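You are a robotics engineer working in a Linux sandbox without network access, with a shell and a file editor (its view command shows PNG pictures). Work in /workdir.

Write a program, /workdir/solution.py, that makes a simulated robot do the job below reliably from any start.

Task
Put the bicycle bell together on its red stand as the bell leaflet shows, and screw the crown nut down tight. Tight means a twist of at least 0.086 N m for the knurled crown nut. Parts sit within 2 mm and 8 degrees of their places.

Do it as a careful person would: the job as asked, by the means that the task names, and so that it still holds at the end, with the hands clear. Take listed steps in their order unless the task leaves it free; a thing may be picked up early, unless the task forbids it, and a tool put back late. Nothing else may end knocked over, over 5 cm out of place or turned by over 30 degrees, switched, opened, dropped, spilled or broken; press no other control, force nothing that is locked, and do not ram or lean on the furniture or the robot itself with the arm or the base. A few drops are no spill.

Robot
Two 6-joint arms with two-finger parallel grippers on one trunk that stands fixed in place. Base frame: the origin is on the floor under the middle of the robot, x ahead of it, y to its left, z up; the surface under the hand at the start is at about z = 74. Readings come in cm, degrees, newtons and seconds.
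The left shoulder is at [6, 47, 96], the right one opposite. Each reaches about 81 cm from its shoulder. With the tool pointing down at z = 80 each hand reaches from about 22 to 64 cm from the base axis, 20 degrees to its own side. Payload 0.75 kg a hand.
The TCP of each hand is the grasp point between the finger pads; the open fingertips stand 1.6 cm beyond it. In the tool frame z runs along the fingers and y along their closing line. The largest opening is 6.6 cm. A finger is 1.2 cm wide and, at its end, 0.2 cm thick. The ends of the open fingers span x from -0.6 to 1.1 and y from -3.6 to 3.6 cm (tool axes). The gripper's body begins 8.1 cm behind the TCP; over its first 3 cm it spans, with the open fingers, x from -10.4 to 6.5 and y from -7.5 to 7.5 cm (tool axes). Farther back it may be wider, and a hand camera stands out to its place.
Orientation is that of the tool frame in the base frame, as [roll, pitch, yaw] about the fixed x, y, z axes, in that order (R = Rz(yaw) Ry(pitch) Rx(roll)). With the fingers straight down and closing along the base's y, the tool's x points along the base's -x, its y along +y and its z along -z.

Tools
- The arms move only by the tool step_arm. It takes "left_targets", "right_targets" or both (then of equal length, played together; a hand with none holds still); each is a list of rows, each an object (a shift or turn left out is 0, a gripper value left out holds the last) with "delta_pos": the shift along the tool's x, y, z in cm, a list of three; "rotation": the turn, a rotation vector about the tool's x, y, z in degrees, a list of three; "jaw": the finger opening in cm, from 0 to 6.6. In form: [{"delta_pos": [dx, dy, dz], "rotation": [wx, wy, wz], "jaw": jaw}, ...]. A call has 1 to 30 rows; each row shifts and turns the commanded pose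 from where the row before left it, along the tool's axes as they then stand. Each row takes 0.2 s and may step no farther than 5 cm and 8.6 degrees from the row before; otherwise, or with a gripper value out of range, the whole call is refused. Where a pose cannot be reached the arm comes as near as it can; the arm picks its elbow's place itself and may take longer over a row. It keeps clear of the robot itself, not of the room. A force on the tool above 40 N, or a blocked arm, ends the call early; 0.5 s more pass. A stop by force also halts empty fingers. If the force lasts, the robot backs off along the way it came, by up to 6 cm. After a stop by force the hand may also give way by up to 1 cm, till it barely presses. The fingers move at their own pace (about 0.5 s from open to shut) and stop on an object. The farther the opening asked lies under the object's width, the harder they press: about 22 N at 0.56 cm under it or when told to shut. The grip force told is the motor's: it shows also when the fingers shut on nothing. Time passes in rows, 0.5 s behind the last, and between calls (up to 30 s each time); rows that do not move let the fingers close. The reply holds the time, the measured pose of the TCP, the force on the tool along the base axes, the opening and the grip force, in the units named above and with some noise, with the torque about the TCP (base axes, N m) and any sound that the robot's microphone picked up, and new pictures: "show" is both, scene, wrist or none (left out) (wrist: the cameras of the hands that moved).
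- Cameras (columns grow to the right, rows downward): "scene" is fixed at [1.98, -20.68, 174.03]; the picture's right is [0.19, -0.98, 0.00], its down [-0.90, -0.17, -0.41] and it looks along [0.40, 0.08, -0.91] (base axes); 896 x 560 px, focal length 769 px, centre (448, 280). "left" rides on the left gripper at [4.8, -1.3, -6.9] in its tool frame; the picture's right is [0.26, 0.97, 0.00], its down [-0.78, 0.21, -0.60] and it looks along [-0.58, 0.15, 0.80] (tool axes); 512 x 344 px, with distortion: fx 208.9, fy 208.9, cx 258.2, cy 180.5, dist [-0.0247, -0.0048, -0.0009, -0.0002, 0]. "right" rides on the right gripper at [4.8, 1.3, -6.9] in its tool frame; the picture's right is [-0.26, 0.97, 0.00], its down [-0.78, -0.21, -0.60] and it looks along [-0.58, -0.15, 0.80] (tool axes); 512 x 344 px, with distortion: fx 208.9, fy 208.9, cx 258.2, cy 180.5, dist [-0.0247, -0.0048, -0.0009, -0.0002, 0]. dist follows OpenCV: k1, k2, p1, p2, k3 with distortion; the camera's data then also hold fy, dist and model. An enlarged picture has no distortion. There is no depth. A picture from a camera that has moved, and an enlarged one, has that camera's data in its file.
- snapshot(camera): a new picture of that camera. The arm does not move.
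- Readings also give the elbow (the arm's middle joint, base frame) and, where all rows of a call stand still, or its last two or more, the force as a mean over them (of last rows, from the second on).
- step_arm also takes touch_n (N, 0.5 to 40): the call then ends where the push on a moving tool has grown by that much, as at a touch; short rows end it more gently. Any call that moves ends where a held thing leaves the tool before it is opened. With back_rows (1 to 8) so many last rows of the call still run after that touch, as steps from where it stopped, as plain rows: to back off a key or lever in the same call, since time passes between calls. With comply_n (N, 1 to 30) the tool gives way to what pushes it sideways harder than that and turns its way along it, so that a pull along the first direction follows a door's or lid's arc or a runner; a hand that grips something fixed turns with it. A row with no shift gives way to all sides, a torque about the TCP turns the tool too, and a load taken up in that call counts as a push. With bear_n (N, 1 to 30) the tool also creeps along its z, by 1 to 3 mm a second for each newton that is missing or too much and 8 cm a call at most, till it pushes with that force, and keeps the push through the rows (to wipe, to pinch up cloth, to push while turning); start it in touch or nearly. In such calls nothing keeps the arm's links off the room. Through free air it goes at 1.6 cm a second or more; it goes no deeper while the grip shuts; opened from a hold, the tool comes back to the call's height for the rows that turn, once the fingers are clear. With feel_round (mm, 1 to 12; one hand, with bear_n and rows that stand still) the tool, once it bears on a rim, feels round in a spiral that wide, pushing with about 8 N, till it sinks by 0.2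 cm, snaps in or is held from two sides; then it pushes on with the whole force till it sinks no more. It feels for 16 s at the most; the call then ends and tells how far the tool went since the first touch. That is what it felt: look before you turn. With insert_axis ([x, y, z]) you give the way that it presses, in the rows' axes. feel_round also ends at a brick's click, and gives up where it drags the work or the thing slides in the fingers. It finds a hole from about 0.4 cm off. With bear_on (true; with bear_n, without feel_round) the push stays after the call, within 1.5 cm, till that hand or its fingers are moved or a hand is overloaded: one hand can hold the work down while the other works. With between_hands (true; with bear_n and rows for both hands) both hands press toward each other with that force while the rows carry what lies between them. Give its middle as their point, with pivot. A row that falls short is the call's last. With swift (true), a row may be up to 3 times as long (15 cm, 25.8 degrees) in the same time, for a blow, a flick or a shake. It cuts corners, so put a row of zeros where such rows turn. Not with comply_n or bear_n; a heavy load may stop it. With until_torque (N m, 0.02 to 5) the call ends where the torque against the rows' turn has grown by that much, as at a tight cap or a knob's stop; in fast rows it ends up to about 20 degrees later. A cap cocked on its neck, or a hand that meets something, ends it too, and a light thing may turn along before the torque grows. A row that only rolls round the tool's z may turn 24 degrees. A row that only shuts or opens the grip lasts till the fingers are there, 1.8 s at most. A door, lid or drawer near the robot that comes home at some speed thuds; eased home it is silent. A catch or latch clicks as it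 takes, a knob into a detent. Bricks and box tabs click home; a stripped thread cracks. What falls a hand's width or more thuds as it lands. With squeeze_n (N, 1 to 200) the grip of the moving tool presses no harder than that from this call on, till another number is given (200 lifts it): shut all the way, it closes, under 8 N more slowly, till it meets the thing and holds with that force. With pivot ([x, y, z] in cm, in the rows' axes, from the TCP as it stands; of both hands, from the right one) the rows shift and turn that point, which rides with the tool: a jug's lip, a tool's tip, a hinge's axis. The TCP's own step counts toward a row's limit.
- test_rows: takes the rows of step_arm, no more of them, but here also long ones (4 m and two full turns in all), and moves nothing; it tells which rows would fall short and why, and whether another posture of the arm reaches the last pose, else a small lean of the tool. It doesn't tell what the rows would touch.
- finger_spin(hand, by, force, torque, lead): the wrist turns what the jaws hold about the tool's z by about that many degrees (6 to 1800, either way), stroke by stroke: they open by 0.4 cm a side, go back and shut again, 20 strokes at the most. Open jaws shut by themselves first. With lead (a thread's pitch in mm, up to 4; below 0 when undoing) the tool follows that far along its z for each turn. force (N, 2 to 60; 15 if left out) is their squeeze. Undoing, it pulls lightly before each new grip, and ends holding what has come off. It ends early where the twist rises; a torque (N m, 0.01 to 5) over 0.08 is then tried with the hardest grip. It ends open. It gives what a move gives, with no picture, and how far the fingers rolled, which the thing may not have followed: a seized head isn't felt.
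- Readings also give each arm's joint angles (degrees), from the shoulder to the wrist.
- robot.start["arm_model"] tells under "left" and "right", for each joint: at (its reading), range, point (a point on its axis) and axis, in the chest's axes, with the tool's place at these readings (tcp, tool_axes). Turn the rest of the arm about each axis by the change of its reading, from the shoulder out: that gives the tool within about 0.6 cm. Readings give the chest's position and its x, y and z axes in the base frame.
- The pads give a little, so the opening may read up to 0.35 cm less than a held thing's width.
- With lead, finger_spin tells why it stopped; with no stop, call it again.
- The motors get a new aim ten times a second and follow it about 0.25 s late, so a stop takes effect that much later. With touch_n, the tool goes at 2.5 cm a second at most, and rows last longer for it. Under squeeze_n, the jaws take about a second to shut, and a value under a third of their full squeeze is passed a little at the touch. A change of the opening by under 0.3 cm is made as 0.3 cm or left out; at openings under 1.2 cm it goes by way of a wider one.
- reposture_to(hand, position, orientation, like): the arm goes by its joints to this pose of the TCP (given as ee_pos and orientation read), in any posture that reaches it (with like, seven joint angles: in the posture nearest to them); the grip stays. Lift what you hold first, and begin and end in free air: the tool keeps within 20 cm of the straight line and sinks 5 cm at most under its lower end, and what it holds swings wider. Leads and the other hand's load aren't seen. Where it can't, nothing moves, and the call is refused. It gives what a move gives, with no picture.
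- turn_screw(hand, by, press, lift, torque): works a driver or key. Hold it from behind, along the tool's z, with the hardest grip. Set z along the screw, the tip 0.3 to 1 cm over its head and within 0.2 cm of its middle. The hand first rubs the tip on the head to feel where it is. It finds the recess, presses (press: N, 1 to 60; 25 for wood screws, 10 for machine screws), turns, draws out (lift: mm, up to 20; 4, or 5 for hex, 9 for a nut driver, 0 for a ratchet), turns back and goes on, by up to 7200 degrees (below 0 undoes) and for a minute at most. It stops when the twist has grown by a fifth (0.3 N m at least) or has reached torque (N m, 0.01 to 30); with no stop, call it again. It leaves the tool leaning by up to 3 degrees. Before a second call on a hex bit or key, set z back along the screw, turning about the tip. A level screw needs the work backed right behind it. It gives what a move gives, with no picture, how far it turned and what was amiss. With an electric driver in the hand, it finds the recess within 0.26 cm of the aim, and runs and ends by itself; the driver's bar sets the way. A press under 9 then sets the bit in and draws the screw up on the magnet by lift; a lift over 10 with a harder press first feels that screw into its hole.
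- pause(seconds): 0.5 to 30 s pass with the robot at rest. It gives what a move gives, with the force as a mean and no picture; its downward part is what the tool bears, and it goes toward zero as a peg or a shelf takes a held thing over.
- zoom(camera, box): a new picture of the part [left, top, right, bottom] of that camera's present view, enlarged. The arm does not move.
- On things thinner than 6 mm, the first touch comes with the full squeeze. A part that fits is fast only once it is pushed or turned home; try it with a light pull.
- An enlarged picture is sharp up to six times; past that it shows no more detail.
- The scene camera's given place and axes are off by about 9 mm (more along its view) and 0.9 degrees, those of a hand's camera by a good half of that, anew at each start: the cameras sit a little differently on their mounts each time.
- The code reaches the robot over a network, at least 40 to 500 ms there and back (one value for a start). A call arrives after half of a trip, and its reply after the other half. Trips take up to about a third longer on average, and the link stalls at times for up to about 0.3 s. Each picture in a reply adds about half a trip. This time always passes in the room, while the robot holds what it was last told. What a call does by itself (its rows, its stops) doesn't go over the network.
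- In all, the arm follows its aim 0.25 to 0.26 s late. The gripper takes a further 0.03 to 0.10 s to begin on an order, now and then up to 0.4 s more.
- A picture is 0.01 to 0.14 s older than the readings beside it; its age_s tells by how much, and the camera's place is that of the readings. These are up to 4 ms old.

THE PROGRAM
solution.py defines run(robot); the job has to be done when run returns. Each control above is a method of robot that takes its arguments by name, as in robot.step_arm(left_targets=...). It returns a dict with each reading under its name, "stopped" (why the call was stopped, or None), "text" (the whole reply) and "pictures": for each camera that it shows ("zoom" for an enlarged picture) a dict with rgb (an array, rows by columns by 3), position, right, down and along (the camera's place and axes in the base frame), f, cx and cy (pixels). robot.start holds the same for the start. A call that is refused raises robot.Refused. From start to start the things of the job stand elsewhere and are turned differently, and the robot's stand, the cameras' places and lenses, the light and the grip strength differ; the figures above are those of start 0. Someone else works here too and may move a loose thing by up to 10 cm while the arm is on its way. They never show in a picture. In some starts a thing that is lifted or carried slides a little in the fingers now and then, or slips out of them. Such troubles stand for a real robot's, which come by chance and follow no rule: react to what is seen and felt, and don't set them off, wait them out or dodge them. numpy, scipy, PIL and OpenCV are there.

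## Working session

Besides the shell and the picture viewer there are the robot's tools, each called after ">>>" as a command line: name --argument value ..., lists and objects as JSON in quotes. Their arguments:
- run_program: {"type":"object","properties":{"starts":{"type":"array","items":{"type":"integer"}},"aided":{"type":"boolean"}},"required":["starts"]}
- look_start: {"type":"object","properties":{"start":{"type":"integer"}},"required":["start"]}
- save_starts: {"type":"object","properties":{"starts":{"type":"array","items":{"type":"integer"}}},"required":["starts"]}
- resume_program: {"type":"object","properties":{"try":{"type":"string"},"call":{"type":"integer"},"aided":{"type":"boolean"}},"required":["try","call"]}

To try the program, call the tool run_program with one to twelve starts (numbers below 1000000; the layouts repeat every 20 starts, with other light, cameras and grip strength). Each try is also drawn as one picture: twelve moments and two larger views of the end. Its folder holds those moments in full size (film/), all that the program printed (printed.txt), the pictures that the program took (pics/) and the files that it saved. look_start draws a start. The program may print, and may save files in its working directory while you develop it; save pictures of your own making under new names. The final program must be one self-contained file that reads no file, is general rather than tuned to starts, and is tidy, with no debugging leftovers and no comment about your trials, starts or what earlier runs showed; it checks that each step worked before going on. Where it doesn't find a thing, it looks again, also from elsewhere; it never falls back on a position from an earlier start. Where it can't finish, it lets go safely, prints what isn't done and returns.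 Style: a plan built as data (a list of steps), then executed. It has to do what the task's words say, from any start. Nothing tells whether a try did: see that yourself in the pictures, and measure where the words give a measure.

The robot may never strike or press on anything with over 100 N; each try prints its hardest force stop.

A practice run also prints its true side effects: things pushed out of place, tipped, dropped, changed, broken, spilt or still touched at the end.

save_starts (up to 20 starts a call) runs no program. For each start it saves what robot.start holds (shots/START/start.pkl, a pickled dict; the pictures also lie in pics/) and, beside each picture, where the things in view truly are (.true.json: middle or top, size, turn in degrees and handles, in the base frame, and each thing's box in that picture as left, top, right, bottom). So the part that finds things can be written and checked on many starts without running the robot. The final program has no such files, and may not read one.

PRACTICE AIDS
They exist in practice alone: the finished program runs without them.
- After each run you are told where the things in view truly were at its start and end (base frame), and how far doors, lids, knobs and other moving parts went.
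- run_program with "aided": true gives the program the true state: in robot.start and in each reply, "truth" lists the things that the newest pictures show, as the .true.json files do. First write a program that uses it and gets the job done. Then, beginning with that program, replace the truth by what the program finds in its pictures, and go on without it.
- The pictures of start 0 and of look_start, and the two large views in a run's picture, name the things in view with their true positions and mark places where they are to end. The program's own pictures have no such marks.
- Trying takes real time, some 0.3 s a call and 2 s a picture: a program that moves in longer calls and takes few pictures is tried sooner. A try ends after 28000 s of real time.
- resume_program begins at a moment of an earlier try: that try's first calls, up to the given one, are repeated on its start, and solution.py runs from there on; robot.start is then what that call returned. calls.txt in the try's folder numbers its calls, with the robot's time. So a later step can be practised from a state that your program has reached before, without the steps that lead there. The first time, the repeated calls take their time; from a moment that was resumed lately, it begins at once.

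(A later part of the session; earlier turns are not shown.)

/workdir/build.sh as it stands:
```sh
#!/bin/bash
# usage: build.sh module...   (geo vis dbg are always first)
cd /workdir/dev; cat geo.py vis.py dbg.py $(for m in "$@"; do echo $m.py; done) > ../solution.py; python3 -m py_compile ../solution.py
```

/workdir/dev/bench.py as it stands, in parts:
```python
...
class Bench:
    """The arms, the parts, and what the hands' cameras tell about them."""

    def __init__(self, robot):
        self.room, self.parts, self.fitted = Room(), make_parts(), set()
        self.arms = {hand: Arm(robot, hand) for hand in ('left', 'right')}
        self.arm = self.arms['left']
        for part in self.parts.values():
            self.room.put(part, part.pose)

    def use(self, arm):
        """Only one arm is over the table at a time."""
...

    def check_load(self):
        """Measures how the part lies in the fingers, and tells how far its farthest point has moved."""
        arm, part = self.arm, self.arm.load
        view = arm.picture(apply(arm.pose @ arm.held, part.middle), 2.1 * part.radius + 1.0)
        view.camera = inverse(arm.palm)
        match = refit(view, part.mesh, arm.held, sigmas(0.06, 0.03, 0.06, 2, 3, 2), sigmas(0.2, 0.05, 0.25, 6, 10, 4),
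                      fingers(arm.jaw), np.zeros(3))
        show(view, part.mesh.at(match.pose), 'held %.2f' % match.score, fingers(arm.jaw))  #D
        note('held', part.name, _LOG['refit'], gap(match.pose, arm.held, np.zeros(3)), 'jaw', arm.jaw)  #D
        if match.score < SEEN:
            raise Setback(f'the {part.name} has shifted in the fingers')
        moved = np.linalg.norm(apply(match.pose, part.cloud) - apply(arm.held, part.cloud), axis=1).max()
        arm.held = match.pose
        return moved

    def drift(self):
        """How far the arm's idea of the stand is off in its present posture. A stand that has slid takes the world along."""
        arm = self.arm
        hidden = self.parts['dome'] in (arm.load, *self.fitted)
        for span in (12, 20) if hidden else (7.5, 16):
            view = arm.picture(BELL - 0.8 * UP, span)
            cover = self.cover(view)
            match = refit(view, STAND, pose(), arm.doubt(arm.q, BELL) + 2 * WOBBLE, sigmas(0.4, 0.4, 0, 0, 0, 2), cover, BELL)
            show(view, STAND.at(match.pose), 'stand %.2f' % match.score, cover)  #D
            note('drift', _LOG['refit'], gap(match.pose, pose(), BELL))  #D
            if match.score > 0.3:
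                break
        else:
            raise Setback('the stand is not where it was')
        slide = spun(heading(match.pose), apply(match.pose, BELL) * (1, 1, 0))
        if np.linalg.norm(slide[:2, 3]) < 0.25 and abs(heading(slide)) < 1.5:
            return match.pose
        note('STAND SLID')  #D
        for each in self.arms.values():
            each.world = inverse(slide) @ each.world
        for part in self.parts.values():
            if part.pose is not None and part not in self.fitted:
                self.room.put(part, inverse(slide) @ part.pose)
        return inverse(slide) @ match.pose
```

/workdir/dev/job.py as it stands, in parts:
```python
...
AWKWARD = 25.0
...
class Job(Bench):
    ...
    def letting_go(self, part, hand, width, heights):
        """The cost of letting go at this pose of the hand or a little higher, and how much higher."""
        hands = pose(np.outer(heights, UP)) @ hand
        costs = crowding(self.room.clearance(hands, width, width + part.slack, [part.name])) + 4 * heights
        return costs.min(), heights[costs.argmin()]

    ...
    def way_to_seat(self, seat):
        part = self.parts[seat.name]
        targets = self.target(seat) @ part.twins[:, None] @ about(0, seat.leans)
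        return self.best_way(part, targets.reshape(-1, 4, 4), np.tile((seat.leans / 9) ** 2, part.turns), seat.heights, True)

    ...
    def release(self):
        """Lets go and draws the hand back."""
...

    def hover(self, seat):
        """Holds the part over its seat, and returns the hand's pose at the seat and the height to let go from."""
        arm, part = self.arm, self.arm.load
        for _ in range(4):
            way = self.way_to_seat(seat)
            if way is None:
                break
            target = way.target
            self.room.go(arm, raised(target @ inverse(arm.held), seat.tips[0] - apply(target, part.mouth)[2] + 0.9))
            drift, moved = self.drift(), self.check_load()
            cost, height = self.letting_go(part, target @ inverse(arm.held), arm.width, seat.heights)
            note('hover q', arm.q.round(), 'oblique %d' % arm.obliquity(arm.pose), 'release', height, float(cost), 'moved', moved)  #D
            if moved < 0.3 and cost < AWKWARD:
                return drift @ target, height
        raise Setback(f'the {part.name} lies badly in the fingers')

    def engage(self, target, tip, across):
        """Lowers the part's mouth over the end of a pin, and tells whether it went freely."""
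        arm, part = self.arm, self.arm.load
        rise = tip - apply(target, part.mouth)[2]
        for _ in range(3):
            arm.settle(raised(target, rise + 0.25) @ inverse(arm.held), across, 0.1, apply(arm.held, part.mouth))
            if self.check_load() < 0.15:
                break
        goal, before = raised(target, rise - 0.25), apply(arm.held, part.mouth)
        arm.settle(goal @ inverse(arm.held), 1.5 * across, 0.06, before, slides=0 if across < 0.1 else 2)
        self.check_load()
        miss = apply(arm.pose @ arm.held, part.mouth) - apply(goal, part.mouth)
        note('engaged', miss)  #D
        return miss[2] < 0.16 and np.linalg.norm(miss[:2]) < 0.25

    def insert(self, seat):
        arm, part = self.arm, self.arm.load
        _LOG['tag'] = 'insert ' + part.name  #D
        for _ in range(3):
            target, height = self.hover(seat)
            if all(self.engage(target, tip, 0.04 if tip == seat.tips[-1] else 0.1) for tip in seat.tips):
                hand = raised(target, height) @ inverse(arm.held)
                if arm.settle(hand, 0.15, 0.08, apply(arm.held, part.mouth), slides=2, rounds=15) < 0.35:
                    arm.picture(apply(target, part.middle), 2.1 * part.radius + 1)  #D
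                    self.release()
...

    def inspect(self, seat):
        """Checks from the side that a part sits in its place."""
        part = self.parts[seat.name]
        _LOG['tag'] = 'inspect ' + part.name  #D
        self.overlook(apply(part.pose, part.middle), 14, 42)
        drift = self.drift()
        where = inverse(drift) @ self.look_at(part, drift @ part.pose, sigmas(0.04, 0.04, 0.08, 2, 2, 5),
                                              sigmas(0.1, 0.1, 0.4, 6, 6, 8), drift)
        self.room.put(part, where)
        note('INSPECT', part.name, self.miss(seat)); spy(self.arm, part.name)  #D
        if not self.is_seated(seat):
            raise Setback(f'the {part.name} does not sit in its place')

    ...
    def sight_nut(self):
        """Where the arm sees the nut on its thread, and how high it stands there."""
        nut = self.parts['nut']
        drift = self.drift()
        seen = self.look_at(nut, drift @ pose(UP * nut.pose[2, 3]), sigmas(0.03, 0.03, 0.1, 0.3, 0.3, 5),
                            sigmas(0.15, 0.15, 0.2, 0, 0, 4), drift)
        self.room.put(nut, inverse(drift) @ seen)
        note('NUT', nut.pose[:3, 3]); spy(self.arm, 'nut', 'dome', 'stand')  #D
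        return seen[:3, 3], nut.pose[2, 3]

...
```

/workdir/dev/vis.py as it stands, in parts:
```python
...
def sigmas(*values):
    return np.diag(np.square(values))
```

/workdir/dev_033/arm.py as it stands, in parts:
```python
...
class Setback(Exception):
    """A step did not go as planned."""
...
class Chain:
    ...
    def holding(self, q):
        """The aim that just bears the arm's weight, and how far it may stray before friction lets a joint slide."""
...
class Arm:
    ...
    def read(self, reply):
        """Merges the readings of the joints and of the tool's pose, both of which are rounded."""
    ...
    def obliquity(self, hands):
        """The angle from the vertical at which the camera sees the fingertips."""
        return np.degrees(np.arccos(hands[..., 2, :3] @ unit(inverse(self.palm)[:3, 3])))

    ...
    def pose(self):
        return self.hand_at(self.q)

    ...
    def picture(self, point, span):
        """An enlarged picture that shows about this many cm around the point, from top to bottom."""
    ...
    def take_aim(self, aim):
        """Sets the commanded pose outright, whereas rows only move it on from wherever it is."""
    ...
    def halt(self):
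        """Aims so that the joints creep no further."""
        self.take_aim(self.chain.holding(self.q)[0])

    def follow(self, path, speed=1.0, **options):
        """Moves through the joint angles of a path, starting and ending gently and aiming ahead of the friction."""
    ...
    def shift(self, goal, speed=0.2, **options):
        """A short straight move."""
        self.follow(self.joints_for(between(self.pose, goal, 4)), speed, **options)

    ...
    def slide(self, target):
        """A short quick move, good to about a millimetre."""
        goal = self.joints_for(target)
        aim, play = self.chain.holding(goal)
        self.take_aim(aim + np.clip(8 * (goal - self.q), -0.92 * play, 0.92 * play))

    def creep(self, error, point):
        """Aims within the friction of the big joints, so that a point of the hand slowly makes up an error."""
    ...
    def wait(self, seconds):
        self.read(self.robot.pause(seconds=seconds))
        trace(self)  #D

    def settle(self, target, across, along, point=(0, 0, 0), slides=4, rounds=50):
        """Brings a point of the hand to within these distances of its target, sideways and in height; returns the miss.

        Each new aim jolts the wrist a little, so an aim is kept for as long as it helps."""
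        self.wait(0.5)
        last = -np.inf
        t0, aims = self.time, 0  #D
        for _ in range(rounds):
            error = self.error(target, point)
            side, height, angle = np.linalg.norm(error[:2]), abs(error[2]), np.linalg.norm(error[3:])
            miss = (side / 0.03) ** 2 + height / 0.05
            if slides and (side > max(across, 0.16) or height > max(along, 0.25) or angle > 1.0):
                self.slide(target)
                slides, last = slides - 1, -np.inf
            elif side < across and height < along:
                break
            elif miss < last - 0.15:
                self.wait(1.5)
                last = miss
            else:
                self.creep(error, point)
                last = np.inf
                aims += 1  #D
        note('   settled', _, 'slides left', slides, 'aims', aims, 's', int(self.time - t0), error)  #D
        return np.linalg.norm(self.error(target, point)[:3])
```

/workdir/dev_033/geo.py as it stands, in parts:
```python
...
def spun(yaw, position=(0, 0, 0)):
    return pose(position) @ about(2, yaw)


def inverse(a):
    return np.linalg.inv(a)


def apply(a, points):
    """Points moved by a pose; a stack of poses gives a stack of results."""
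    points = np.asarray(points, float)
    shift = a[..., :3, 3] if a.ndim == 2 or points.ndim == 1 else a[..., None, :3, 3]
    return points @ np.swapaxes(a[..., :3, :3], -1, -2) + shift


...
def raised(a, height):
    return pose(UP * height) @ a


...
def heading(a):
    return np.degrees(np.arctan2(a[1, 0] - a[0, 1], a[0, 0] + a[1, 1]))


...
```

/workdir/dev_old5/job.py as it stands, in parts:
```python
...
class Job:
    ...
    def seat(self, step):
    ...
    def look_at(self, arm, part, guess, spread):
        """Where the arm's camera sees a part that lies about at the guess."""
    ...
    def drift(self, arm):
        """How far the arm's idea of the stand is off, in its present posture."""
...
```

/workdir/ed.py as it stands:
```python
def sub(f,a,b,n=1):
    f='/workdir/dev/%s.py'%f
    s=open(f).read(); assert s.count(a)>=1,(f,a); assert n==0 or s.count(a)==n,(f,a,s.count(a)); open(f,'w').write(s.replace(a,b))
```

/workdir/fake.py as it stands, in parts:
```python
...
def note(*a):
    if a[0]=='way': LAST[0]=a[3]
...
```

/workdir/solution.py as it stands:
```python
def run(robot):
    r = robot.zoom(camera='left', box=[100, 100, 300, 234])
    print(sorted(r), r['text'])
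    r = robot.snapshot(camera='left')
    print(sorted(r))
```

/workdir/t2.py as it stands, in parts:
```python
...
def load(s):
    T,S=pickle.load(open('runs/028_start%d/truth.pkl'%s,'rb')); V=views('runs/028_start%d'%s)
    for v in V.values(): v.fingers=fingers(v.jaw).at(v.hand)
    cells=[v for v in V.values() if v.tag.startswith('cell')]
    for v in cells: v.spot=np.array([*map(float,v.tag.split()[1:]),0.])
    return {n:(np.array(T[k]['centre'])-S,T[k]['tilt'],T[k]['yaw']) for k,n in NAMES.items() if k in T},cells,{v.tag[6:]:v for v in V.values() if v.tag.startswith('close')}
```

```bash
cd /workdir; export OMP_NUM_THREADS=1 OPENBLAS_NUM_THREADS=1; python3 - <<'E'
from ed import sub
s=open('dev/job.py').read()
a=s.index('    def hover(self, seat):'); b=s.index('    def inspect(self, seat):')
s=s[:a]+'''    def hover(self, seat):
        """Holds the part over its seat, and returns its pose there and the height to let go from."""
        arm, part = self.arm, self.arm.load
        for _ in range(4):
            way = self.way_to_seat(seat)
            if way is None:
                break
            target = way.target
            self.room.go(arm, raised(target @ inverse(arm.held), seat.tips[0] - apply(target, part.mouth)[2] + 0.9))
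            self.check_stand()
            moved = self.check_load()
            cost, height = self.letting_go(part, target @ inverse(arm.held), arm.width, seat.heights)
            note('hover q', arm.q.round(), 'oblique %d' % arm.obliquity(arm.pose), 'release', height, float(cost), 'moved', moved)  #D
            if moved < 0.3 and cost < AWKWARD:
                return target, height
        raise Setback(f'the {part.name} lies badly in the fingers')

    def bring(self, goal, across, along, **options):
        """Brings the held part to a pose over the stand, minding its mouth above all."""
        arm = self.arm
        return arm.settle(self.drift @ goal @ inverse(arm.held), across, along, apply(arm.held, arm.load.mouth), **options)

    def mouth_off(self, goal):
        """How far the held part's mouth is from where it would be at that pose, as seen right now."""
        arm = self.arm
        self.check_stand()
        self.check_load()
        return apply(arm.pose @ arm.held, arm.load.mouth) - apply(self.drift @ goal, arm.load.mouth)

    def engage(self, target, tip, across):
        """Lowers the part's mouth over the end of a pin, and tells whether it went freely."""
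        rise = tip - apply(target, self.arm.load.mouth)[2]
        above, below = raised(target, rise + 0.25), raised(target, rise - 0.25)
        for _ in range(3):
            self.bring(above, across, 0.1)
            miss = self.mouth_off(above)
            note('above', miss)  #D
            if np.linalg.norm(miss[:2]) < across + 0.04:
                break
        self.bring(below, 1.5 * across, 0.06, slides=0 if across < 0.1 else 2)
        miss = self.mouth_off(below)
        note('engaged', miss)  #D
        return miss[2] < 0.18 and np.linalg.norm(miss[:2]) < 0.2

    def insert(self, seat):
        arm, part = self.arm, self.arm.load
        _LOG['tag'] = 'insert ' + part.name  #D
        for _ in range(3):
            target, height = self.hover(seat)
            if (all(self.engage(target, tip, 0.04 if tip == seat.tips[-1] else 0.1) for tip in seat.tips)
                    and self.bring(raised(target, height), 0.15, 0.08, slides=2, rounds=15) < 0.35):
                arm.picture(apply(target, part.middle), 2.1 * part.radius + 1)  #D
                self.release()
                self.room.put(part, self.target(seat))
                return
            arm.shift(raised(arm.pose, seat.tips[0] - seat.tips[-1] + 0.9))
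        raise Setback(f'the {part.name} does not go onto its pin')

'''+s[b:]
open('dev/job.py','w').write(s)
sub('job','''        drift = self.drift()
        where = inverse(drift) @ self.look_at(part, drift @ part.pose, sigmas(0.04, 0.04, 0.08, 2, 2, 5),
                                              sigmas(0.1, 0.1, 0.4, 6, 6, 8), drift)
        self.room.put(part, where)
''','''        self.look_on_stand(part, part.pose, sigmas(0.04, 0.04, 0.08, 2, 2, 5), sigmas(0.1, 0.1, 0.4, 6, 6, 8))
''')
sub('job','''        drift = self.drift()
        seen = self.look_at(nut, drift @ pose(UP * nut.pose[2, 3]), sigmas(0.03, 0.03, 0.1, 0.3, 0.3, 5),
                            sigmas(0.15, 0.15, 0.2, 0, 0, 4), drift)
        self.room.put(nut, inverse(drift) @ seen)
''','''        self.look_on_stand(nut, pose(UP * nut.pose[2, 3]), sigmas(0.03, 0.03, 0.1, 0.3, 0.3, 5), sigmas(0.15, 0.15, 0.2, 0, 0, 4))
''')
sub('job','return seen[:3, 3], nut.pose[2, 3]','return (self.drift @ nut.pose)[:3, 3], nut.pose[2, 3]')
sub('job','tries=6','tries=9')
sub('bench','''    def check_load(self):''','''    def look_on_stand(self, part, guess, usual, unusual):
        """Notes where a part lies on the stand, from pictures of both."""
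        self.check_stand()
        self.room.put(part, inverse(self.drift) @ self.look_at(part, self.drift @ guess, usual, unusual, self.drift))

    def check_load(self):''')
sub('bench','''    def drift(self):
        """How far the arm's idea of the stand is off in its present posture. A stand that has slid takes the world along."""''',
'''    def check_stand(self):
        """Measures the drift. A stand that has slid takes the world along."""''')
sub('bench','''        slide = spun(heading(match.pose), apply(match.pose, BELL) * (1, 1, 0))
        if np.linalg.norm(slide[:2, 3]) < 0.25 and abs(heading(slide)) < 1.5:
            return match.pose
        note('STAND SLID')  #D
        for each in self.arms.values():
            each.world = inverse(slide) @ each.world
        for part in self.parts.values():
            if part.pose is not None and part not in self.fitted:
                self.room.put(part, inverse(slide) @ part.pose)
        return inverse(slide) @ match.pose''','''        self.drift, slide = match.pose, spun(heading(match.pose), apply(match.pose, BELL) * (1, 1, 0))
        if np.linalg.norm(slide[:2, 3]) > 0.25 or abs(heading(slide)) > 1.5:
            note('STAND SLID')  #D
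            self.drift = inverse(slide) @ match.pose
            for each in self.arms.values():
                each.world = inverse(slide) @ each.world
            for part in self.parts.values():
                if part.pose is not None and part not in self.fitted:
                    self.room.put(part, inverse(slide) @ part.pose)''')
sub('bench','''    """The arms, the parts, and what the hands' cameras tell about them."""''','''    """The arms, the parts, and what the hands' cameras tell about them.

    The drift is how far off the working arm found the stand when it last looked; it changes with the arm's posture."""''')
sub('bench',"self.arm = self.arms['left']\n","self.arm, self.drift = self.arms['left'], pose()\n")
sub('arm','''        self.take_aim(self.chain.holding(self.q)[0])
''','''        self.take_aim(self.chain.holding(self.q)[0])
        self.wait(0.5)
''')
sub('arm','''        self.take_aim(aim + np.clip(8 * (goal - self.q), -0.92 * play, 0.92 * play))
''','''        self.take_aim(aim + np.clip(8 * (goal - self.q), -0.92 * play, 0.92 * play))
        self.wait(0.5)
''')
sub('arm','elif side < across and height < along:','elif side < across and height < along and last < np.inf:')
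E
grep -n "drift" dev/job.py fake.py | head -20; cat fake.py | head -90
```

```text
dev/job.py:221:        return arm.settle(self.drift @ goal @ inverse(arm.held), across, along, apply(arm.held, arm.load.mouth), **options)
dev/job.py:228:        return apply(arm.pose @ arm.held, arm.load.mouth) - apply(self.drift @ goal, arm.load.mouth)
dev/job.py:362:        return (self.drift @ nut.pose)[:3, 3], nut.pose[2, 3]
# planner check on the true layouts, with nominal calibration
import pickle,numpy as np,os,json,glob,sys,time
os.makedirs('/tmp/w',exist_ok=True); os.chdir('/tmp/w')
exec(open('/workdir/solution.py').read())
LAST=[0]
def note(*a):
    if a[0]=='way': LAST[0]=a[3]
NAMES={'thumb lever':'lever','return spring':'spring','chrome dome':'dome','knurled crown nut':'nut'}
def from_truth(part,t,S):
    off={'lever':46.3}.get(part.name,0)
    c=apply(spun(-off),part.cloud); c=(c.min(0)+c.max(0))/2
    w=pose(np.array(t['centre'])-S)@spun(t['yaw'])@pose(-c)@spun(-off)
    if t['tilt']>60: w=w@pose(part.middle)@about(0,t['tilt'])@pose(-part.middle)
    low=apply(w,part.cloud); return raised(w,(floor(low).max() if w[2,3]<.6 else .9)-low[:,2].min())
def setup(s):
    class R: start=pickle.load(open('/workdir/shots/%d/start.pkl'%s,'rb'))
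    T={}
    for f in sorted(glob.glob('/workdir/shots/%d/pics/*.true.json'%s)):
        d=json.load(open(f)); d=d if isinstance(d,list) else d.get('things',d)
        for t in d: T.setdefault(t['name'],t)
    S=np.array(T['bell stand']['centre'])*(1,1,0)+(0,0,74.9)
    job=Job(R)
    for a in job.arms.values(): a.errors[12:15]=WORKPLACE-S
    for k,n in NAMES.items():
        if k in T: job.room.put(job.parts[n],from_truth(job.parts[n],T[k],S))
    return job,S
if __name__=='__main__':
  for s in map(int,sys.argv[2:]):
    job,S=setup(s); print('start',s,S[:2])
    for name,f,*a in PLAN:
        if f is not Job.mount or name.startswith('check'): continue
        seat=a[0]; part=job.parts[seat.name]; t=time.time()
        for k in range(3):
            if part.pose is None or (sys.argv[1]!='all' and part.name not in sys.argv[1].split(',')): break
            try: way,direct=job.choose(seat,(7,10,14)[k])
            except Setback: print('  ',part.name,'NONE'); break
            kind='seat' if direct else 'REST'; LAST[0]=way.cost
            _,arm,grip,tg=way; g=part.grips[grip]; h=tg@g
            print('   %-11s'%part.name,kind,'%.1f'%LAST[0],arm.hand[0],'w',part.widths[grip],'pick',arm.joints_for(part.pose@g).round().astype(int),'place',arm.joints_for(h).round().astype(int),'obl %d tilt %d roll %d left %d'%(arm.obliquity(h),180-slant(h),np.degrees(np.arcsin(h[2,1])),slant(tg)),np.round(job.letting_go(part,h,part.widths[grip],seat.heights),2),tg[:2,3].round(),'%.1fs'%(time.time()-t))
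            if kind=='seat': break
            job.room.put(part,spun(heading(tg),(*tg[:2,3],0)) if slant(tg)<50 else tg)
        job.room.put(part,seat.pose)
```

```bash
cd /workdir; export OMP_NUM_THREADS=1 OPENBLAS_NUM_THREADS=1; ./build.sh arm kit find room cal bench job; python3 -m pyflakes solution.py 2>/dev/null | head; python3 fake.py lever,nut 1 | head
```

```text
start 1 [44.  1.]
   lever       seat 3.7 r w 1.49 pick [ 51  37  93   3  45 154] place [ 55  53  48  -6  80 -77] obl 22 tilt 6 roll 0 left 0 [0.32 0.08] [-2. -1.] 0.4s
   nut         seat 1.3 r w 1.6 pick [ 49  43  84  -5  70 -12] place [ 49  46  59   8  59 154] obl 12 tilt 17 roll 0 left 0 [0.32 0.08] [0. 0.] 1.4s
```

>>> run_program --starts '[501,503,504,505,506,508,510,512,513,514,518,519]' --aided true

```text
start 501: the program ran to its end; ended at 2603 s after 1310 calls; force stops 0; side effects: none; picture: runs/035_start501/film.png
truly, at the start (base frame, cm): thumb lever middle [33.0, -8.2, 75.6], turned 31.0 degrees; return spring middle [33.9, 8.1, 75.2], turned -58.0 degrees; white gear middle [35.5, 12.5, 75.9], turned -90.0 degrees; brass pinion middle [35.5, 20.0, 76.0], turned -90.0 degrees; green rotor middle [43.5, 13.5, 76.2], turned -90.0 degrees; striker ring middle [43.8, 21.0, 75.9], turned -90.0 degrees; striker ring middle [50.6, 21.0, 75.9], turned -90.0 degrees; chrome dome middle [44.9, -13.0, 76.0], turned 166.0 degrees; knurled crown nut middle [34.7, -16.4, 75.5], turned -27.0 degrees; bell stand middle [44.0, 1.0, 79.7], turned -90.0 degrees; bell board middle [43.0, 1.0, 75.1], turned -90.0 degrees; bell leaflet middle [70.0, -26.5, 87.3], turned -90.0 degrees
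truly, at the end (base frame, cm): thumb lever middle [41.4, -0.2, 81.8], turned -88.0 degrees; chrome dome middle [43.9, 1.2, 82.7], turned 89.0 degrees; knurled crown nut middle [43.9, 1.2, 84.4], turned 112.0 degrees; cage nut middle [54.0, -51.5, 76.1], turned -90.0 degrees; cage nut middle [54.0, -58.0, 76.1], turned -90.0 degrees; worn pulley middle [55.0, -65.5, 76.1], turned -90.0 degrees; dust shield middle [60.5, -51.5, 75.9], turned -90.0 degrees; dust shield middle [60.5, -58.0, 75.9], turned -90.0 degrees
The bell is put together and its nut is tight.

start 503: the program ran to its end; ended at 2271 s after 1256 calls; force stops 0; side effects: none; picture: runs/035_start503/film.png
truly, at the start (base frame, cm): thumb lever middle [48.8, 6.9, 75.6], turned 120.0 degrees; return spring middle [26.8, 6.9, 75.2], turned -1.0 degrees; white gear middle [30.5, 17.5, 75.9], turned -90.0 degrees; brass pinion middle [30.5, 25.0, 76.0], turned -90.0 degrees; green rotor middle [38.5, 18.5, 76.2], turned -90.0 degrees; striker ring middle [38.8, 26.0, 75.9], turned -90.0 degrees; striker ring middle [45.6, 26.0, 75.9], turned -90.0 degrees; chrome dome middle [38.6, -17.7, 76.0], turned -110.0 degrees; knurled crown nut middle [31.1, 0.7, 75.5], turned 13.0 degrees; bell stand middle [39.0, 6.0, 79.7], turned -90.0 degrees; bell board middle [38.0, 6.0, 75.1], turned -90.0 degrees; bell leaflet middle [65.0, -21.5, 87.3], turned -90.0 degrees; folded orange t-shirt middle [67.4, 34.2, 77.1], turned -89.0 degrees; orange t-shirt middle [68.7, 11.6, 76.6], its own corners (two of the hem, then the upper outer ends) [[66.4, 17.1, 74.6], [71.1, 14.5, 74.2], [65.3, 10.6, 74.1], [83.3, 11.7, 74.7]], the middle of its top edge [72.5, 7.6, 74.2], 20% lying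 open; folded orange t-shirt middle [68.0, 34.9, 75.0], turned -91.0 degrees
truly, at the end (base frame, cm): thumb lever middle [36.5, 4.8, 81.8], turned -88.0 degrees; chrome dome middle [39.0, 6.1, 82.7], turned 91.0 degrees; knurled crown nut middle [38.9, 6.1, 84.4], turned -137.0 degrees; cage nut middle [49.0, -46.5, 76.1], turned -90.0 degrees; cage nut middle [49.0, -53.0, 76.1], turned -90.0 degrees; worn pulley middle [50.0, -60.5, 76.1], turned -90.0 degrees; dust shield middle [55.5, -46.5, 75.9], turned -90.0 degrees; dust shield middle [55.5, -53.0, 75.9], turned -90.0 degrees; pulley middle [50.5, -69.0, 76.1], turned -90.0 degrees; dust shield middle [62.0, -46.5, 75.9], turned -90.0 degrees; dust shield middle [62.0, -53.0, 75.9], turned -90.0 degrees
The bell is put together and its nut is tight.

start 504: the program ran to its end; ended at 2787 s after 1428 calls; force stops 1, the hardest at 40 N; side effects: none; picture: runs/035_start504/film.png
truly, at the start (base frame, cm): thumb lever middle [54.6, -5.7, 75.6], turned -37.0 degrees; return spring middle [55.4, -13.0, 75.2], turned 174.0 degrees; white gear middle [35.5, 7.5, 75.9], turned -90.0 degrees; brass pinion middle [35.5, 15.0, 76.0], turned -90.0 degrees; green rotor middle [43.5, 8.5, 76.2], turned -90.0 degrees; striker ring middle [43.8, 16.0, 75.9], turned -90.0 degrees; striker ring middle [50.6, 16.0, 75.9], turned -90.0 degrees; chrome dome middle [46.7, -22.7, 76.0], turned 78.0 degrees; knurled crown nut middle [50.5, 6.4, 75.5], turned 95.0 degrees; bell stand middle [44.0, -4.0, 79.7], turned -90.0 degrees; bell board middle [43.0, -4.0, 75.1], turned -90.0 degrees
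truly, at the end (base frame, cm): thumb lever middle [41.4, -5.5, 81.8], turned -90.0 degrees; chrome dome middle [43.9, -4.1, 82.7], turned -72.0 degrees; knurled crown nut middle [43.9, -4.1, 84.4], turned 55.0 degrees; cage nut middle [54.0, -56.5, 76.1], turned -90.0 degrees; cage nut middle [54.0, -63.0, 76.1], turned -90.0 degrees; dust shield middle [60.5, -56.5, 75.9], turned -90.0 degrees; worn pulley middle [55.0, -70.5, 76.1], turned -90.0 degrees; dust shield middle [60.5, -63.0, 75.9], turned -90.0 degrees
Setback (fit the lever): stopped in row 28 (right hand): the held thing left the tool; the commanded pose
Setback (fit the first ring): the fingers missed the first ring
The bell is put together and its nut is tight.

start 505: the program ran to its end; ended at 3756 s after 1851 calls; force stops 0; side effects: none; picture: runs/035_start505/film.png
truly, at the start (base frame, cm): thumb lever middle [39.5, -28.3, 74.7], turned 163.0 degrees; return spring middle [35.1, -11.7, 75.2], turned 140.0 degrees; white gear middle [40.5, 12.5, 75.9], turned -90.0 degrees; brass pinion middle [40.5, 20.0, 76.0], turned -90.0 degrees; green rotor middle [48.5, 13.5, 76.2], turned -90.0 degrees; striker ring middle [48.8, 21.0, 75.9], turned -90.0 degrees; striker ring middle [55.6, 21.0, 75.9], turned -90.0 degrees; chrome dome middle [59.5, -10.1, 76.0], turned 110.0 degrees; knurled crown nut middle [40.1, -5.8, 75.5], turned -83.0 degrees; bell stand middle [49.0, 1.0, 79.7], turned -90.0 degrees; bell board middle [48.0, 1.0, 75.1], turned -90.0 degrees
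truly, at the end (base frame, cm): thumb lever middle [46.3, -0.2, 81.8], turned -85.0 degrees; chrome dome middle [48.7, 1.2, 82.7], turned 125.0 degrees; knurled crown nut middle [48.8, 1.2, 84.4], turned -141.0 degrees; cage nut middle [59.0, -51.5, 76.1], turned -90.0 degrees; cage nut middle [59.0, -58.0, 76.1], turned -90.0 degrees; worn pulley middle [60.0, -65.5, 76.1], turned -90.0 degrees
Setback (fit the first ring): stopped in row 1 (left hand): the held thing left the tool; the commanded pose i
The bell is put together and its nut is tight.

start 506: the program ran to its end; ended at 2516 s after 1333 calls; force stops 0; side effects: none; picture: runs/035_start506/film.png
truly, at the start (base frame, cm): thumb lever middle [36.1, -9.9, 75.6], turned 171.0 degrees; return spring middle [36.6, 14.6, 75.2], turned -149.0 degrees; white gear middle [40.5, 17.5, 75.9], turned -90.0 degrees; brass pinion middle [40.5, 25.0, 76.0], turned -90.0 degrees; green rotor middle [48.5, 18.5, 76.2], turned -90.0 degrees; striker ring middle [48.8, 26.0, 75.9], turned -90.0 degrees; striker ring middle [55.6, 26.0, 75.9], turned -90.0 degrees; chrome dome middle [55.3, -26.7, 75.1], turned 36.0 degrees; knurled crown nut middle [49.2, -12.9, 75.5], turned 58.0 degrees; bell stand middle [49.0, 6.0, 79.7], turned -90.0 degrees; bell board middle [48.0, 6.0, 75.1], turned -90.0 degrees
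truly, at the end (base frame, cm): thumb lever middle [46.4, 4.8, 81.8], turned -87.0 degrees; chrome dome middle [48.8, 6.1, 82.7], turned -39.0 degrees; knurled crown nut middle [48.8, 6.1, 84.4], turned -56.0 degrees; cage nut middle [59.0, -46.5, 76.1], turned -90.0 degrees; cage nut middle [59.0, -53.0, 76.1], turned -90.0 degrees; worn pulley middle [60.0, -60.5, 76.1], turned -90.0 degrees
The bell is put together and its nut is tight.

start 508: the program ran to its end; ended at 1963 s after 1221 calls; force stops 0; side effects: none; picture: runs/035_start508/film.png
truly, at the start (base frame, cm): thumb lever middle [44.8, -24.6, 74.7], turned 74.0 degrees; return spring middle [39.6, -16.2, 75.2], turned 34.0 degrees; white gear middle [35.5, 17.5, 75.9], turned -90.0 degrees; brass pinion middle [35.5, 25.0, 76.0], turned -90.0 degrees; green rotor middle [43.5, 18.5, 76.2], turned -90.0 degrees; striker ring middle [43.8, 26.0, 75.9], turned -90.0 degrees; striker ring middle [50.6, 26.0, 75.9], turned -90.0 degrees; chrome dome middle [54.6, 6.7, 76.0], turned 164.0 degrees; knurled crown nut middle [51.2, -14.2, 75.5], turned 30.0 degrees; bell stand middle [44.0, 6.0, 79.7], turned -90.0 degrees; bell board middle [43.0, 6.0, 75.1], turned -90.0 degrees; bell leaflet middle [70.0, -21.5, 87.3], turned -90.0 degrees
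truly, at the end (base frame, cm): thumb lever middle [41.4, 4.8, 81.8], turned -89.0 degrees; chrome dome middle [43.9, 6.1, 82.7], turned -168.0 degrees; knurled crown nut middle [43.9, 6.1, 84.4], turned -99.0 degrees; cage nut middle [54.0, -46.5, 76.1], turned -90.0 degrees; cage nut middle [54.0, -53.0, 76.1], turned -90.0 degrees; worn pulley middle [55.0, -60.5, 76.1], turned -90.0 degrees; dust shield middle [60.5, -46.5, 75.9], turned -90.0 degrees; dust shield middle [60.5, -53.0, 75.9], turned -90.0 degrees; pulley middle [55.5, -69.0, 76.1], turned -90.0 degrees
The bell is put together and its nut is tight.

start 510: the program ran to its end; ended at 1975 s after 1251 calls; force stops 0; side effects: none; picture: runs/035_start510/film.png
truly, at the start (base frame, cm): thumb lever middle [41.2, -15.7, 75.6], turned -110.0 degrees; return spring middle [31.0, -6.1, 75.2], turned 13.0 degrees; white gear middle [35.5, 7.5, 75.9], turned -90.0 degrees; brass pinion middle [35.5, 15.0, 76.0], turned -90.0 degrees; green rotor middle [43.5, 8.5, 76.2], turned -90.0 degrees; striker ring middle [43.8, 16.0, 75.9], turned -90.0 degrees; striker ring middle [50.6, 16.0, 75.9], turned -90.0 degrees; chrome dome middle [31.7, -34.1, 75.1], turned -58.0 degrees; knurled crown nut middle [35.9, -19.0, 76.4], turned -169.0 degrees; bell stand middle [44.0, -4.0, 79.7], turned -90.0 degrees; bell board middle [43.0, -4.0, 75.1], turned -90.0 degrees; bell leaflet middle [70.0, -31.5, 87.3], turned -90.0 degrees
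truly, at the end (base frame, cm): thumb lever middle [41.5, -5.6, 81.8], turned -77.0 degrees; return spring middle [43.9, -5.7, 81.7], turned -4.0 degrees; white gear middle [43.8, -2.7, 81.5], turned -57.0 degrees; green rotor middle [43.9, -4.2, 82.5], turned -92.0 degrees; striker ring middle [43.9, -2.7, 82.5], turned -47.0 degrees; striker ring middle [43.8, -5.6, 82.5], turned 157.0 degrees; chrome dome middle [43.9, -4.1, 82.7], turned 157.0 degrees; knurled crown nut middle [43.9, -4.2, 84.4], turned 29.0 degrees; cage nut middle [54.0, -56.5, 76.1], turned -90.0 degrees; cage nut middle [54.0, -63.0, 76.1], turned -90.0 degrees; dust shield middle [60.5, -56.5, 75.9], turned -90.0 degrees; worn pulley middle [55.0, -70.5, 76.1], turned -90.0 degrees; dust shield middle [60.5, -63.0, 75.9], turned -90.0 degrees
The bell is put together and its nut is tight.

start 512: the program ran to its end; ended at 2293 s after 1395 calls; force stops 0; side effects: none; picture: runs/035_start512/film.png
truly, at the start (base frame, cm): thumb lever middle [33.2, -21.3, 75.2], turned -121.0 degrees; return spring middle [32.7, -10.2, 75.2], turned 137.0 degrees; white gear middle [35.5, 17.5, 75.9], turned -90.0 degrees; brass pinion middle [35.5, 25.0, 76.0], turned -90.0 degrees; green rotor middle [43.5, 18.5, 76.2], turned -90.0 degrees; striker ring middle [43.8, 26.0, 75.9], turned -90.0 degrees; striker ring middle [50.6, 26.0, 75.9], turned -90.0 degrees; chrome dome middle [52.2, 20.0, 76.0], turned -71.0 degrees; knurled crown nut middle [42.1, -11.1, 75.5], turned 121.0 degrees; bell stand middle [44.0, 6.0, 79.7], turned -90.0 degrees; bell board middle [43.0, 6.0, 75.1], turned -90.0 degrees; bell leaflet middle [70.0, -21.5, 87.3], turned -90.0 degrees
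truly, at the end (base frame, cm): thumb lever middle [41.4, 4.8, 81.8], turned -88.0 degrees; chrome dome middle [43.9, 6.1, 82.7], turned -95.0 degrees; knurled crown nut middle [43.9, 6.1, 84.4], turned -24.0 degrees; cage nut middle [54.0, -46.5, 76.1], turned -90.0 degrees; cage nut middle [54.0, -53.0, 76.1], turned -90.0 degrees; worn pulley middle [55.0, -60.5, 76.1], turned -90.0 degrees; dust shield middle [60.5, -46.5, 75.9], turned -90.0 degrees; dust shield middle [60.5, -53.0, 75.9], turned -90.0 degrees; pulley middle [55.5, -69.0, 76.1], turned -90.0 degrees
The bell is put together and its nut is tight.

start 513: the program ran to its end; ended at 2159 s after 1231 calls; force stops 0; side effects: none; picture: runs/035_start513/film.png
truly, at the start (base frame, cm): thumb lever middle [33.0, -22.4, 75.6], turned -177.0 degrees; return spring middle [28.9, -0.2, 75.2], turned -128.0 degrees; white gear middle [30.5, 12.5, 75.9], turned -90.0 degrees; brass pinion middle [30.5, 20.0, 76.0], turned -90.0 degrees; green rotor middle [38.5, 13.5, 76.2], turned -90.0 degrees; striker ring middle [38.8, 21.0, 75.9], turned -90.0 degrees; striker ring middle [45.6, 21.0, 75.9], turned -90.0 degrees; chrome dome middle [45.6, -19.0, 76.0], turned -109.0 degrees; knurled crown nut middle [48.8, -5.0, 75.5], turned 161.0 degrees; bell stand middle [39.0, 1.0, 79.7], turned -90.0 degrees; bell board middle [38.0, 1.0, 75.1], turned -90.0 degrees; bell leaflet middle [65.0, -26.5, 87.3], turned -90.0 degrees
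truly, at the end (base frame, cm): thumb lever middle [36.4, -0.2, 81.8], turned -92.0 degrees; chrome dome middle [38.9, 1.1, 82.7], turned 41.0 degrees; knurled crown nut middle [39.0, 1.1, 84.4], turned 82.0 degrees; cage nut middle [49.0, -51.5, 76.1], turned -90.0 degrees; cage nut middle [49.0, -58.0, 76.1], turned -90.0 degrees; dust shield middle [55.5, -51.5, 75.9], turned -90.0 degrees; worn pulley middle [50.0, -65.5, 76.1], turned -90.0 degrees; dust shield middle [55.5, -58.0, 75.9], turned -90.0 degrees; dust shield middle [62.0, -51.5, 75.9], turned -90.0 degrees; pulley middle [50.5, -74.0, 76.1], turned -90.0 degrees; dust shield middle [62.0, -58.0, 75.9], turned -90.0 degrees
The bell is put together and its nut is tight.

start 514: the program ran to its end; ended at 2175 s after 1398 calls; force stops 0; side effects: none; picture: runs/035_start514/film.png
truly, at the start (base frame, cm): thumb lever middle [29.9, -3.8, 75.6], turned 77.0 degrees; return spring middle [35.7, -37.2, 74.3], turned -97.0 degrees; white gear middle [30.5, 2.5, 75.9], turned -90.0 degrees; brass pinion middle [30.5, 10.0, 76.0], turned -90.0 degrees; green rotor middle [38.5, 3.5, 76.2], turned -90.0 degrees; striker ring middle [38.8, 11.0, 75.9], turned -90.0 degrees; striker ring middle [45.6, 11.0, 75.9], turned -90.0 degrees; chrome dome middle [45.0, -34.3, 76.0], turned -135.0 degrees; knurled crown nut middle [52.7, -12.0, 74.8], turned -85.0 degrees; bell stand middle [39.0, -9.0, 79.7], turned -90.0 degrees; bell board middle [38.0, -9.0, 75.1], turned -90.0 degrees; bell leaflet middle [65.0, -36.5, 87.3], turned -90.0 degrees; orange t-shirt middle [68.7, -3.5, 76.6], its own corners (two of the hem, then the upper outer ends) [[66.4, 2.0, 74.6], [71.1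, -0.5, 74.2], [65.3, -4.4, 74.1], [83.3, -3.3, 74.7]], the middle of its top edge [72.5, -7.4, 74.2], 20% lying open
truly, at the end (base frame, cm): thumb lever middle [36.4, -10.4, 81.8], turned -89.0 degrees; return spring middle [38.8, -10.7, 81.7], turned -178.0 degrees; white gear middle [38.8, -7.6, 81.5], turned -108.0 degrees; green rotor middle [38.9, -9.1, 82.5], turned -90.0 degrees; striker ring middle [38.9, -7.6, 82.5], turned -23.0 degrees; striker ring middle [38.9, -10.5, 82.5], turned 158.0 degrees; chrome dome middle [38.9, -9.1, 82.7], turned 46.0 degrees; knurled crown nut middle [38.9, -9.1, 84.4], turned -51.0 degrees; cage nut middle [49.0, -61.5, 76.1], turned -90.0 degrees; dust shield middle [55.5, -61.5, 75.9], turned -90.0 degrees; bell leaflet middle [65.0, -36.5, 87.3], turned -90.0 degrees; dust shield middle [55.5, -68.0, 75.9], turned -90.0 degrees; worn pulley middle [50.0, -75.5, 76.1], turned -90.0 degrees; dust shield middle [62.0, -61.5, 75.9], turned -90.0 degrees
Setback (fit the first ring): stopped in row 8 (left hand): the held thing left the tool; the commanded pose i
The bell is put together and its nut is tight.

start 518: the program ran to its end; ended at 2062 s after 1324 calls; force stops 0; side effects: none; picture: runs/035_start518/film.png
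truly, at the start (base frame, cm): thumb lever middle [51.2, -30.6, 75.6], turned -171.0 degrees; return spring middle [46.6, -10.7, 75.2], turned 149.0 degrees; white gear middle [30.5, 2.5, 75.9], turned -90.0 degrees; brass pinion middle [30.5, 10.0, 76.0], turned -90.0 degrees; green rotor middle [38.5, 3.5, 76.2], turned -90.0 degrees; striker ring middle [38.8, 11.0, 75.9], turned -90.0 degrees; striker ring middle [45.6, 11.0, 75.9], turned -90.0 degrees; chrome dome middle [27.7, -3.8, 76.0], turned 98.0 degrees; knurled crown nut middle [50.2, -6.7, 75.5], turned -42.0 degrees; bell stand middle [39.0, -9.0, 79.7], turned -90.0 degrees; bell board middle [38.0, -9.0, 75.1], turned -90.0 degrees; folded orange t-shirt middle [67.5, 19.2, 77.1], turned -89.0 degrees; orange t-shirt middle [68.7, -3.5, 76.6], its own corners (two of the hem, then the upper outer ends) [[66.4, 2.0, 74.6], [71.1, -0.5, 74.2], [65.3, -4.4, 74.1], [83.3, -3.3, 74.7]], the middle of its top edge [72.5, -7.4, 74.2], 20% lying open; bell leaflet middle [65.0, -36.5, 87.3], turned -90.0 degrees
truly, at the end (base frame, cm): thumb lever middle [36.4, -10.4, 81.8], turned -89.0 degrees; return spring middle [38.8, -10.8, 81.7], turned -180.0 degrees; white gear middle [38.8, -7.6, 81.5], turned -60.0 degrees; brass pinion middle [38.9, -9.1, 81.7], turned -71.0 degrees; green rotor middle [38.9, -9.1, 82.5], turned -91.0 degrees; striker ring middle [38.9, -7.6, 82.5], turned -46.0 degrees; chrome dome middle [38.9, -9.1, 82.7], turned 98.0 degrees; knurled crown nut middle [38.9, -9.1, 84.4], turned -135.0 degrees; cage nut middle [49.0, -61.5, 76.1], turned -90.0 degrees; cage nut middle [49.0, -68.0, 76.1], turned -90.0 degrees; dust shield middle [55.5, -61.5, 75.9], turned -90.0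 degrees; bell leaflet middle [65.0, -36.5, 87.3], turned -90.0 degrees; dust shield middle [55.5, -68.0, 75.9], turned -90.0 degrees; worn pulley middle [50.0, -75.5, 76.1], turned -90.0 degrees; dust shield middle [62.0, -61.5, 75.9], turned -90.0 degrees
The bell is put together and its nut is tight.

start 519: the program ran to its end; ended at 2377 s after 1544 calls; force stops 0; side effects: none; picture: runs/035_start519/film.png
truly, at the start (base frame, cm): thumb lever middle [29.5, -4.8, 75.5], turned 165.0 degrees; white gear middle [35.5, 7.5, 75.9], turned -90.0 degrees; brass pinion middle [35.5, 15.0, 76.0], turned -90.0 degrees; green rotor middle [43.5, 8.5, 76.2], turned -90.0 degrees; striker ring middle [43.8, 16.0, 75.9], turned -90.0 degrees; striker ring middle [50.6, 16.0, 75.9], turned -90.0 degrees; chrome dome middle [41.3, -21.7, 76.0], turned -127.0 degrees; knurled crown nut middle [53.9, -16.0, 75.5], turned 94.0 degrees; bell stand middle [44.0, -4.0, 79.7], turned -90.0 degrees; bell board middle [43.0, -4.0, 75.1], turned -90.0 degrees; folded orange t-shirt middle [72.5, 24.2, 77.1], turned -89.0 degrees; folded orange t-shirt middle [73.0, 24.8, 75.0], turned -91.0 degrees; orange t-shirt middle [73.7, 1.5, 76.6], its own corners (two of the hem, then the upper outer ends) [[71.4, 7.0, 74.6], [76.1, 4.5, 74.2], [70.3, 0.6, 74.1], [88.3, 1.7, 74.7]], the middle of its top edge [77.5, -2.4, 74.2], 20% lying open
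truly, at the end (base frame, cm): thumb lever middle [41.4, -5.4, 81.8], turned -88.0 degrees; chrome dome middle [43.9, -4.0, 82.7], turned 88.0 degrees; knurled crown nut middle [43.9, -4.1, 84.4], turned -96.0 degrees; cage nut middle [54.0, -56.5, 76.1], turned -90.0 degrees; cage nut middle [54.0, -63.0, 76.1], turned -90.0 degrees; dust shield middle [60.5, -56.5, 75.9], turned -90.0 degrees; worn pulley middle [55.0, -70.5, 76.1], turned -90.0 degrees; dust shield middle [60.5, -63.0, 75.9], turned -90.0 degrees
The bell is put together and its nut is tight.
```

```bash
cd /workdir; cp -r dev dev_035; grep -E "## step|SETBACK|PULL|STRAIGHTEN|INSPECT|SLID|DROPPED|tight route|refused|truth (thumb|return)" runs/035_start510/log.txt | cut -c1-150
```

```text
[0 0] ## step 0 calls None
[16 0] ## step 1 calls None
[92 4] ## step 2 calls None
[175 8] ## step 3 calls None
[315 47]       truth thumb lever [ -2.8 -11.7   0.7] yaw -110.000 tilt 0
[369 73]       truth return spring [-13.   -2.1   0.3] yaw 13.000 tilt 0
[369 73] ## step 4 calls None
[519 83] INSPECT lever [ 0.025  0.013  0.015  1.941 -4.302 -0.158]
[519 83]       truth thumb lever [-2.5 -1.3  6.9] yaw -90.000 tilt 5
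[519 83] ## step 5 calls None
[615 93] INSPECT spring [ 0.016 -0.012 -0.019  0.044 -0.042 -1.387]
[615 93]       truth return spring [-0.1 -1.7  6.8] yaw 0.000 tilt 4
[615 93] ## step 6 calls None
[623 95] INSPECT lever [ 0.028  0.047  0.044  2.433 -4.309  0.144]
[623 95]       truth thumb lever [-2.5 -1.3  6.9] yaw -90.000 tilt 5
[623 95] ## step 7 calls None
[734 104] INSPECT gear [-0.037 -0.05   0.053 -5.891  2.427 -1.956]
[734 104] ## step 8 calls None
[854 116] INSPECT pinion [-0.009 -0.     0.017  0.075  0.308  0.217]
[854 116] ## step 9 calls None
[996 127] INSPECT rotor [-0.011  0.001  0.04   0.102  0.059 -0.745]
[996 127] ## step 10 calls None
[1078 136] INSPECT first ring [-0.035  0.041  0.014 -2.363  0.148  0.719]
[1078 136] ## step 11 calls None
[1090 138] INSPECT rotor [-0.024  0.038  0.019 -1.756  0.141 -0.471]
[1090 138] ## step 12 calls None
[1239 149] INSPECT second ring [-0.015 -0.024  0.008  0.467 -0.148  1.156]
[1239 149] ## step 13 calls None
[1257 151] INSPECT rotor [-0.003  0.028  0.068  0.45  -0.065 -1.75 ]
[1257 151] ## step 14 calls None
[1378 163] INSPECT dome [-0.     0.018  0.011  0.027  0.083 -0.182]
[1378 163] ## step 15 calls None
[1519 176] INSPECT nut [-0.039 -0.027 -0.026 -0.032  0.001  0.048]
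[1519 176] ## step 16 calls None
[1858 199] PULL 1 0.096 0.096 8.917 idle 0.036
[1894 201] PULL 2 0.122 0.109 8.914 idle 0.036
[1932 204] PULL 3 0.137 0.118 8.921 idle 0.036
[1959 206] PULL 4 0.183 0.147 8.929 idle 0.036
[1960 206] ## step 17 calls None
```

```bash
cd /workdir; for d in runs/035_*; do echo == $d $(grep -c PULL $d/log.txt) pulls, last: $(grep PULL $d/log.txt | tail -1 | cut -d' ' -f4-); grep -E "SETBACK|STRAIGHTEN|SLID|DROPPED|tight route -(0\.[2-9]|[1-9])|refused" $d/log.txt | cut -c1-130; done
```

```text
== runs/035_start501 4 pulls, last: 4 0.152 0.126 8.794 idle 0.029
== runs/035_start503 3 pulls, last: 3 0.156 0.130 8.859 idle 0.036
[1541 158] STRAIGHTEN rotor [0.    0.    0.03  0.    0.    3.172]
[1709 174]    tight route -0.334
== runs/035_start504 4 pulls, last: 4 0.154 0.141 8.891 idle 0.037
[517 75] SETBACK fit the lever stopped in row 28 (right hand): the held thing left the tool; the commanded pose is now the measure
[519 75] DROPPED [-2.426 -1.774  1.98 ]
[1420 151] SETBACK fit the first ring the fingers missed the first ring
[1691 172] STRAIGHTEN rotor [ 0.     0.     0.03   0.     0.    -3.181]
[1741 177] STRAIGHTEN rotor [0.    0.    0.03  0.    0.    4.188]
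== runs/035_start505 15 pulls, last: 15 0.116 0.105 8.880 idle 0.036
[1354 133] STRAIGHTEN rotor [0.    0.    0.03  0.    0.    9.826]
[1419 140] STRAIGHTEN rotor [ 0.     0.     0.03   0.     0.    -5.914]
[1540 146]    refused
[1544 146]    refused
[1547 146]    refused
[1551 146]    refused
[1608 146] STRAIGHTEN rotor [  0.      0.      0.03    0.      0.    -26.772]
[1782 148] STAND SLID
[1831 150] STRAIGHTEN rotor [ 0.     0.     0.03   0.     0.    12.276]
[1930 153] STRAIGHTEN rotor [  0.      0.      0.03    0.      0.    -12.487]
[1979 155] SETBACK fit the first ring stopped in row 1 (left hand): the held thing left the tool; the commanded pose is now the me
[1981 155] DROPPED [ 0.183 19.946  0.   ]
== runs/035_start506 6 pulls, last: 6 0.139 0.130 8.900 idle 0.036
== runs/035_start508 3 pulls, last: 3 0.192 0.154 8.942 idle 0.039
== runs/035_start510 4 pulls, last: 4 0.183 0.147 8.929 idle 0.036
== runs/035_start512 7 pulls, last: 7 0.159 0.129 8.829 idle 0.027
[1235 150] STRAIGHTEN rotor [ 0.     0.     0.03   0.     0.    -4.236]
== runs/035_start513 3 pulls, last: 3 0.175 0.144 8.863 idle 0.029
== runs/035_start514 6 pulls, last: 6 0.128 0.120 8.915 idle 0.034
[1049 127] SETBACK fit the first ring stopped in row 8 (left hand): the held thing left the tool; the commanded pose is now the me
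[1051 127] DROPPED [-0.088 20.066  0.   ]
== runs/035_start518 3 pulls, last: 3 0.152 0.148 8.913 idle 0.039
[1482 190]    tight route -0.281
[1508 192]    tight route -0.256
== runs/035_start519 5 pulls, last: 5 0.144 0.125 8.896 idle 0.031
```

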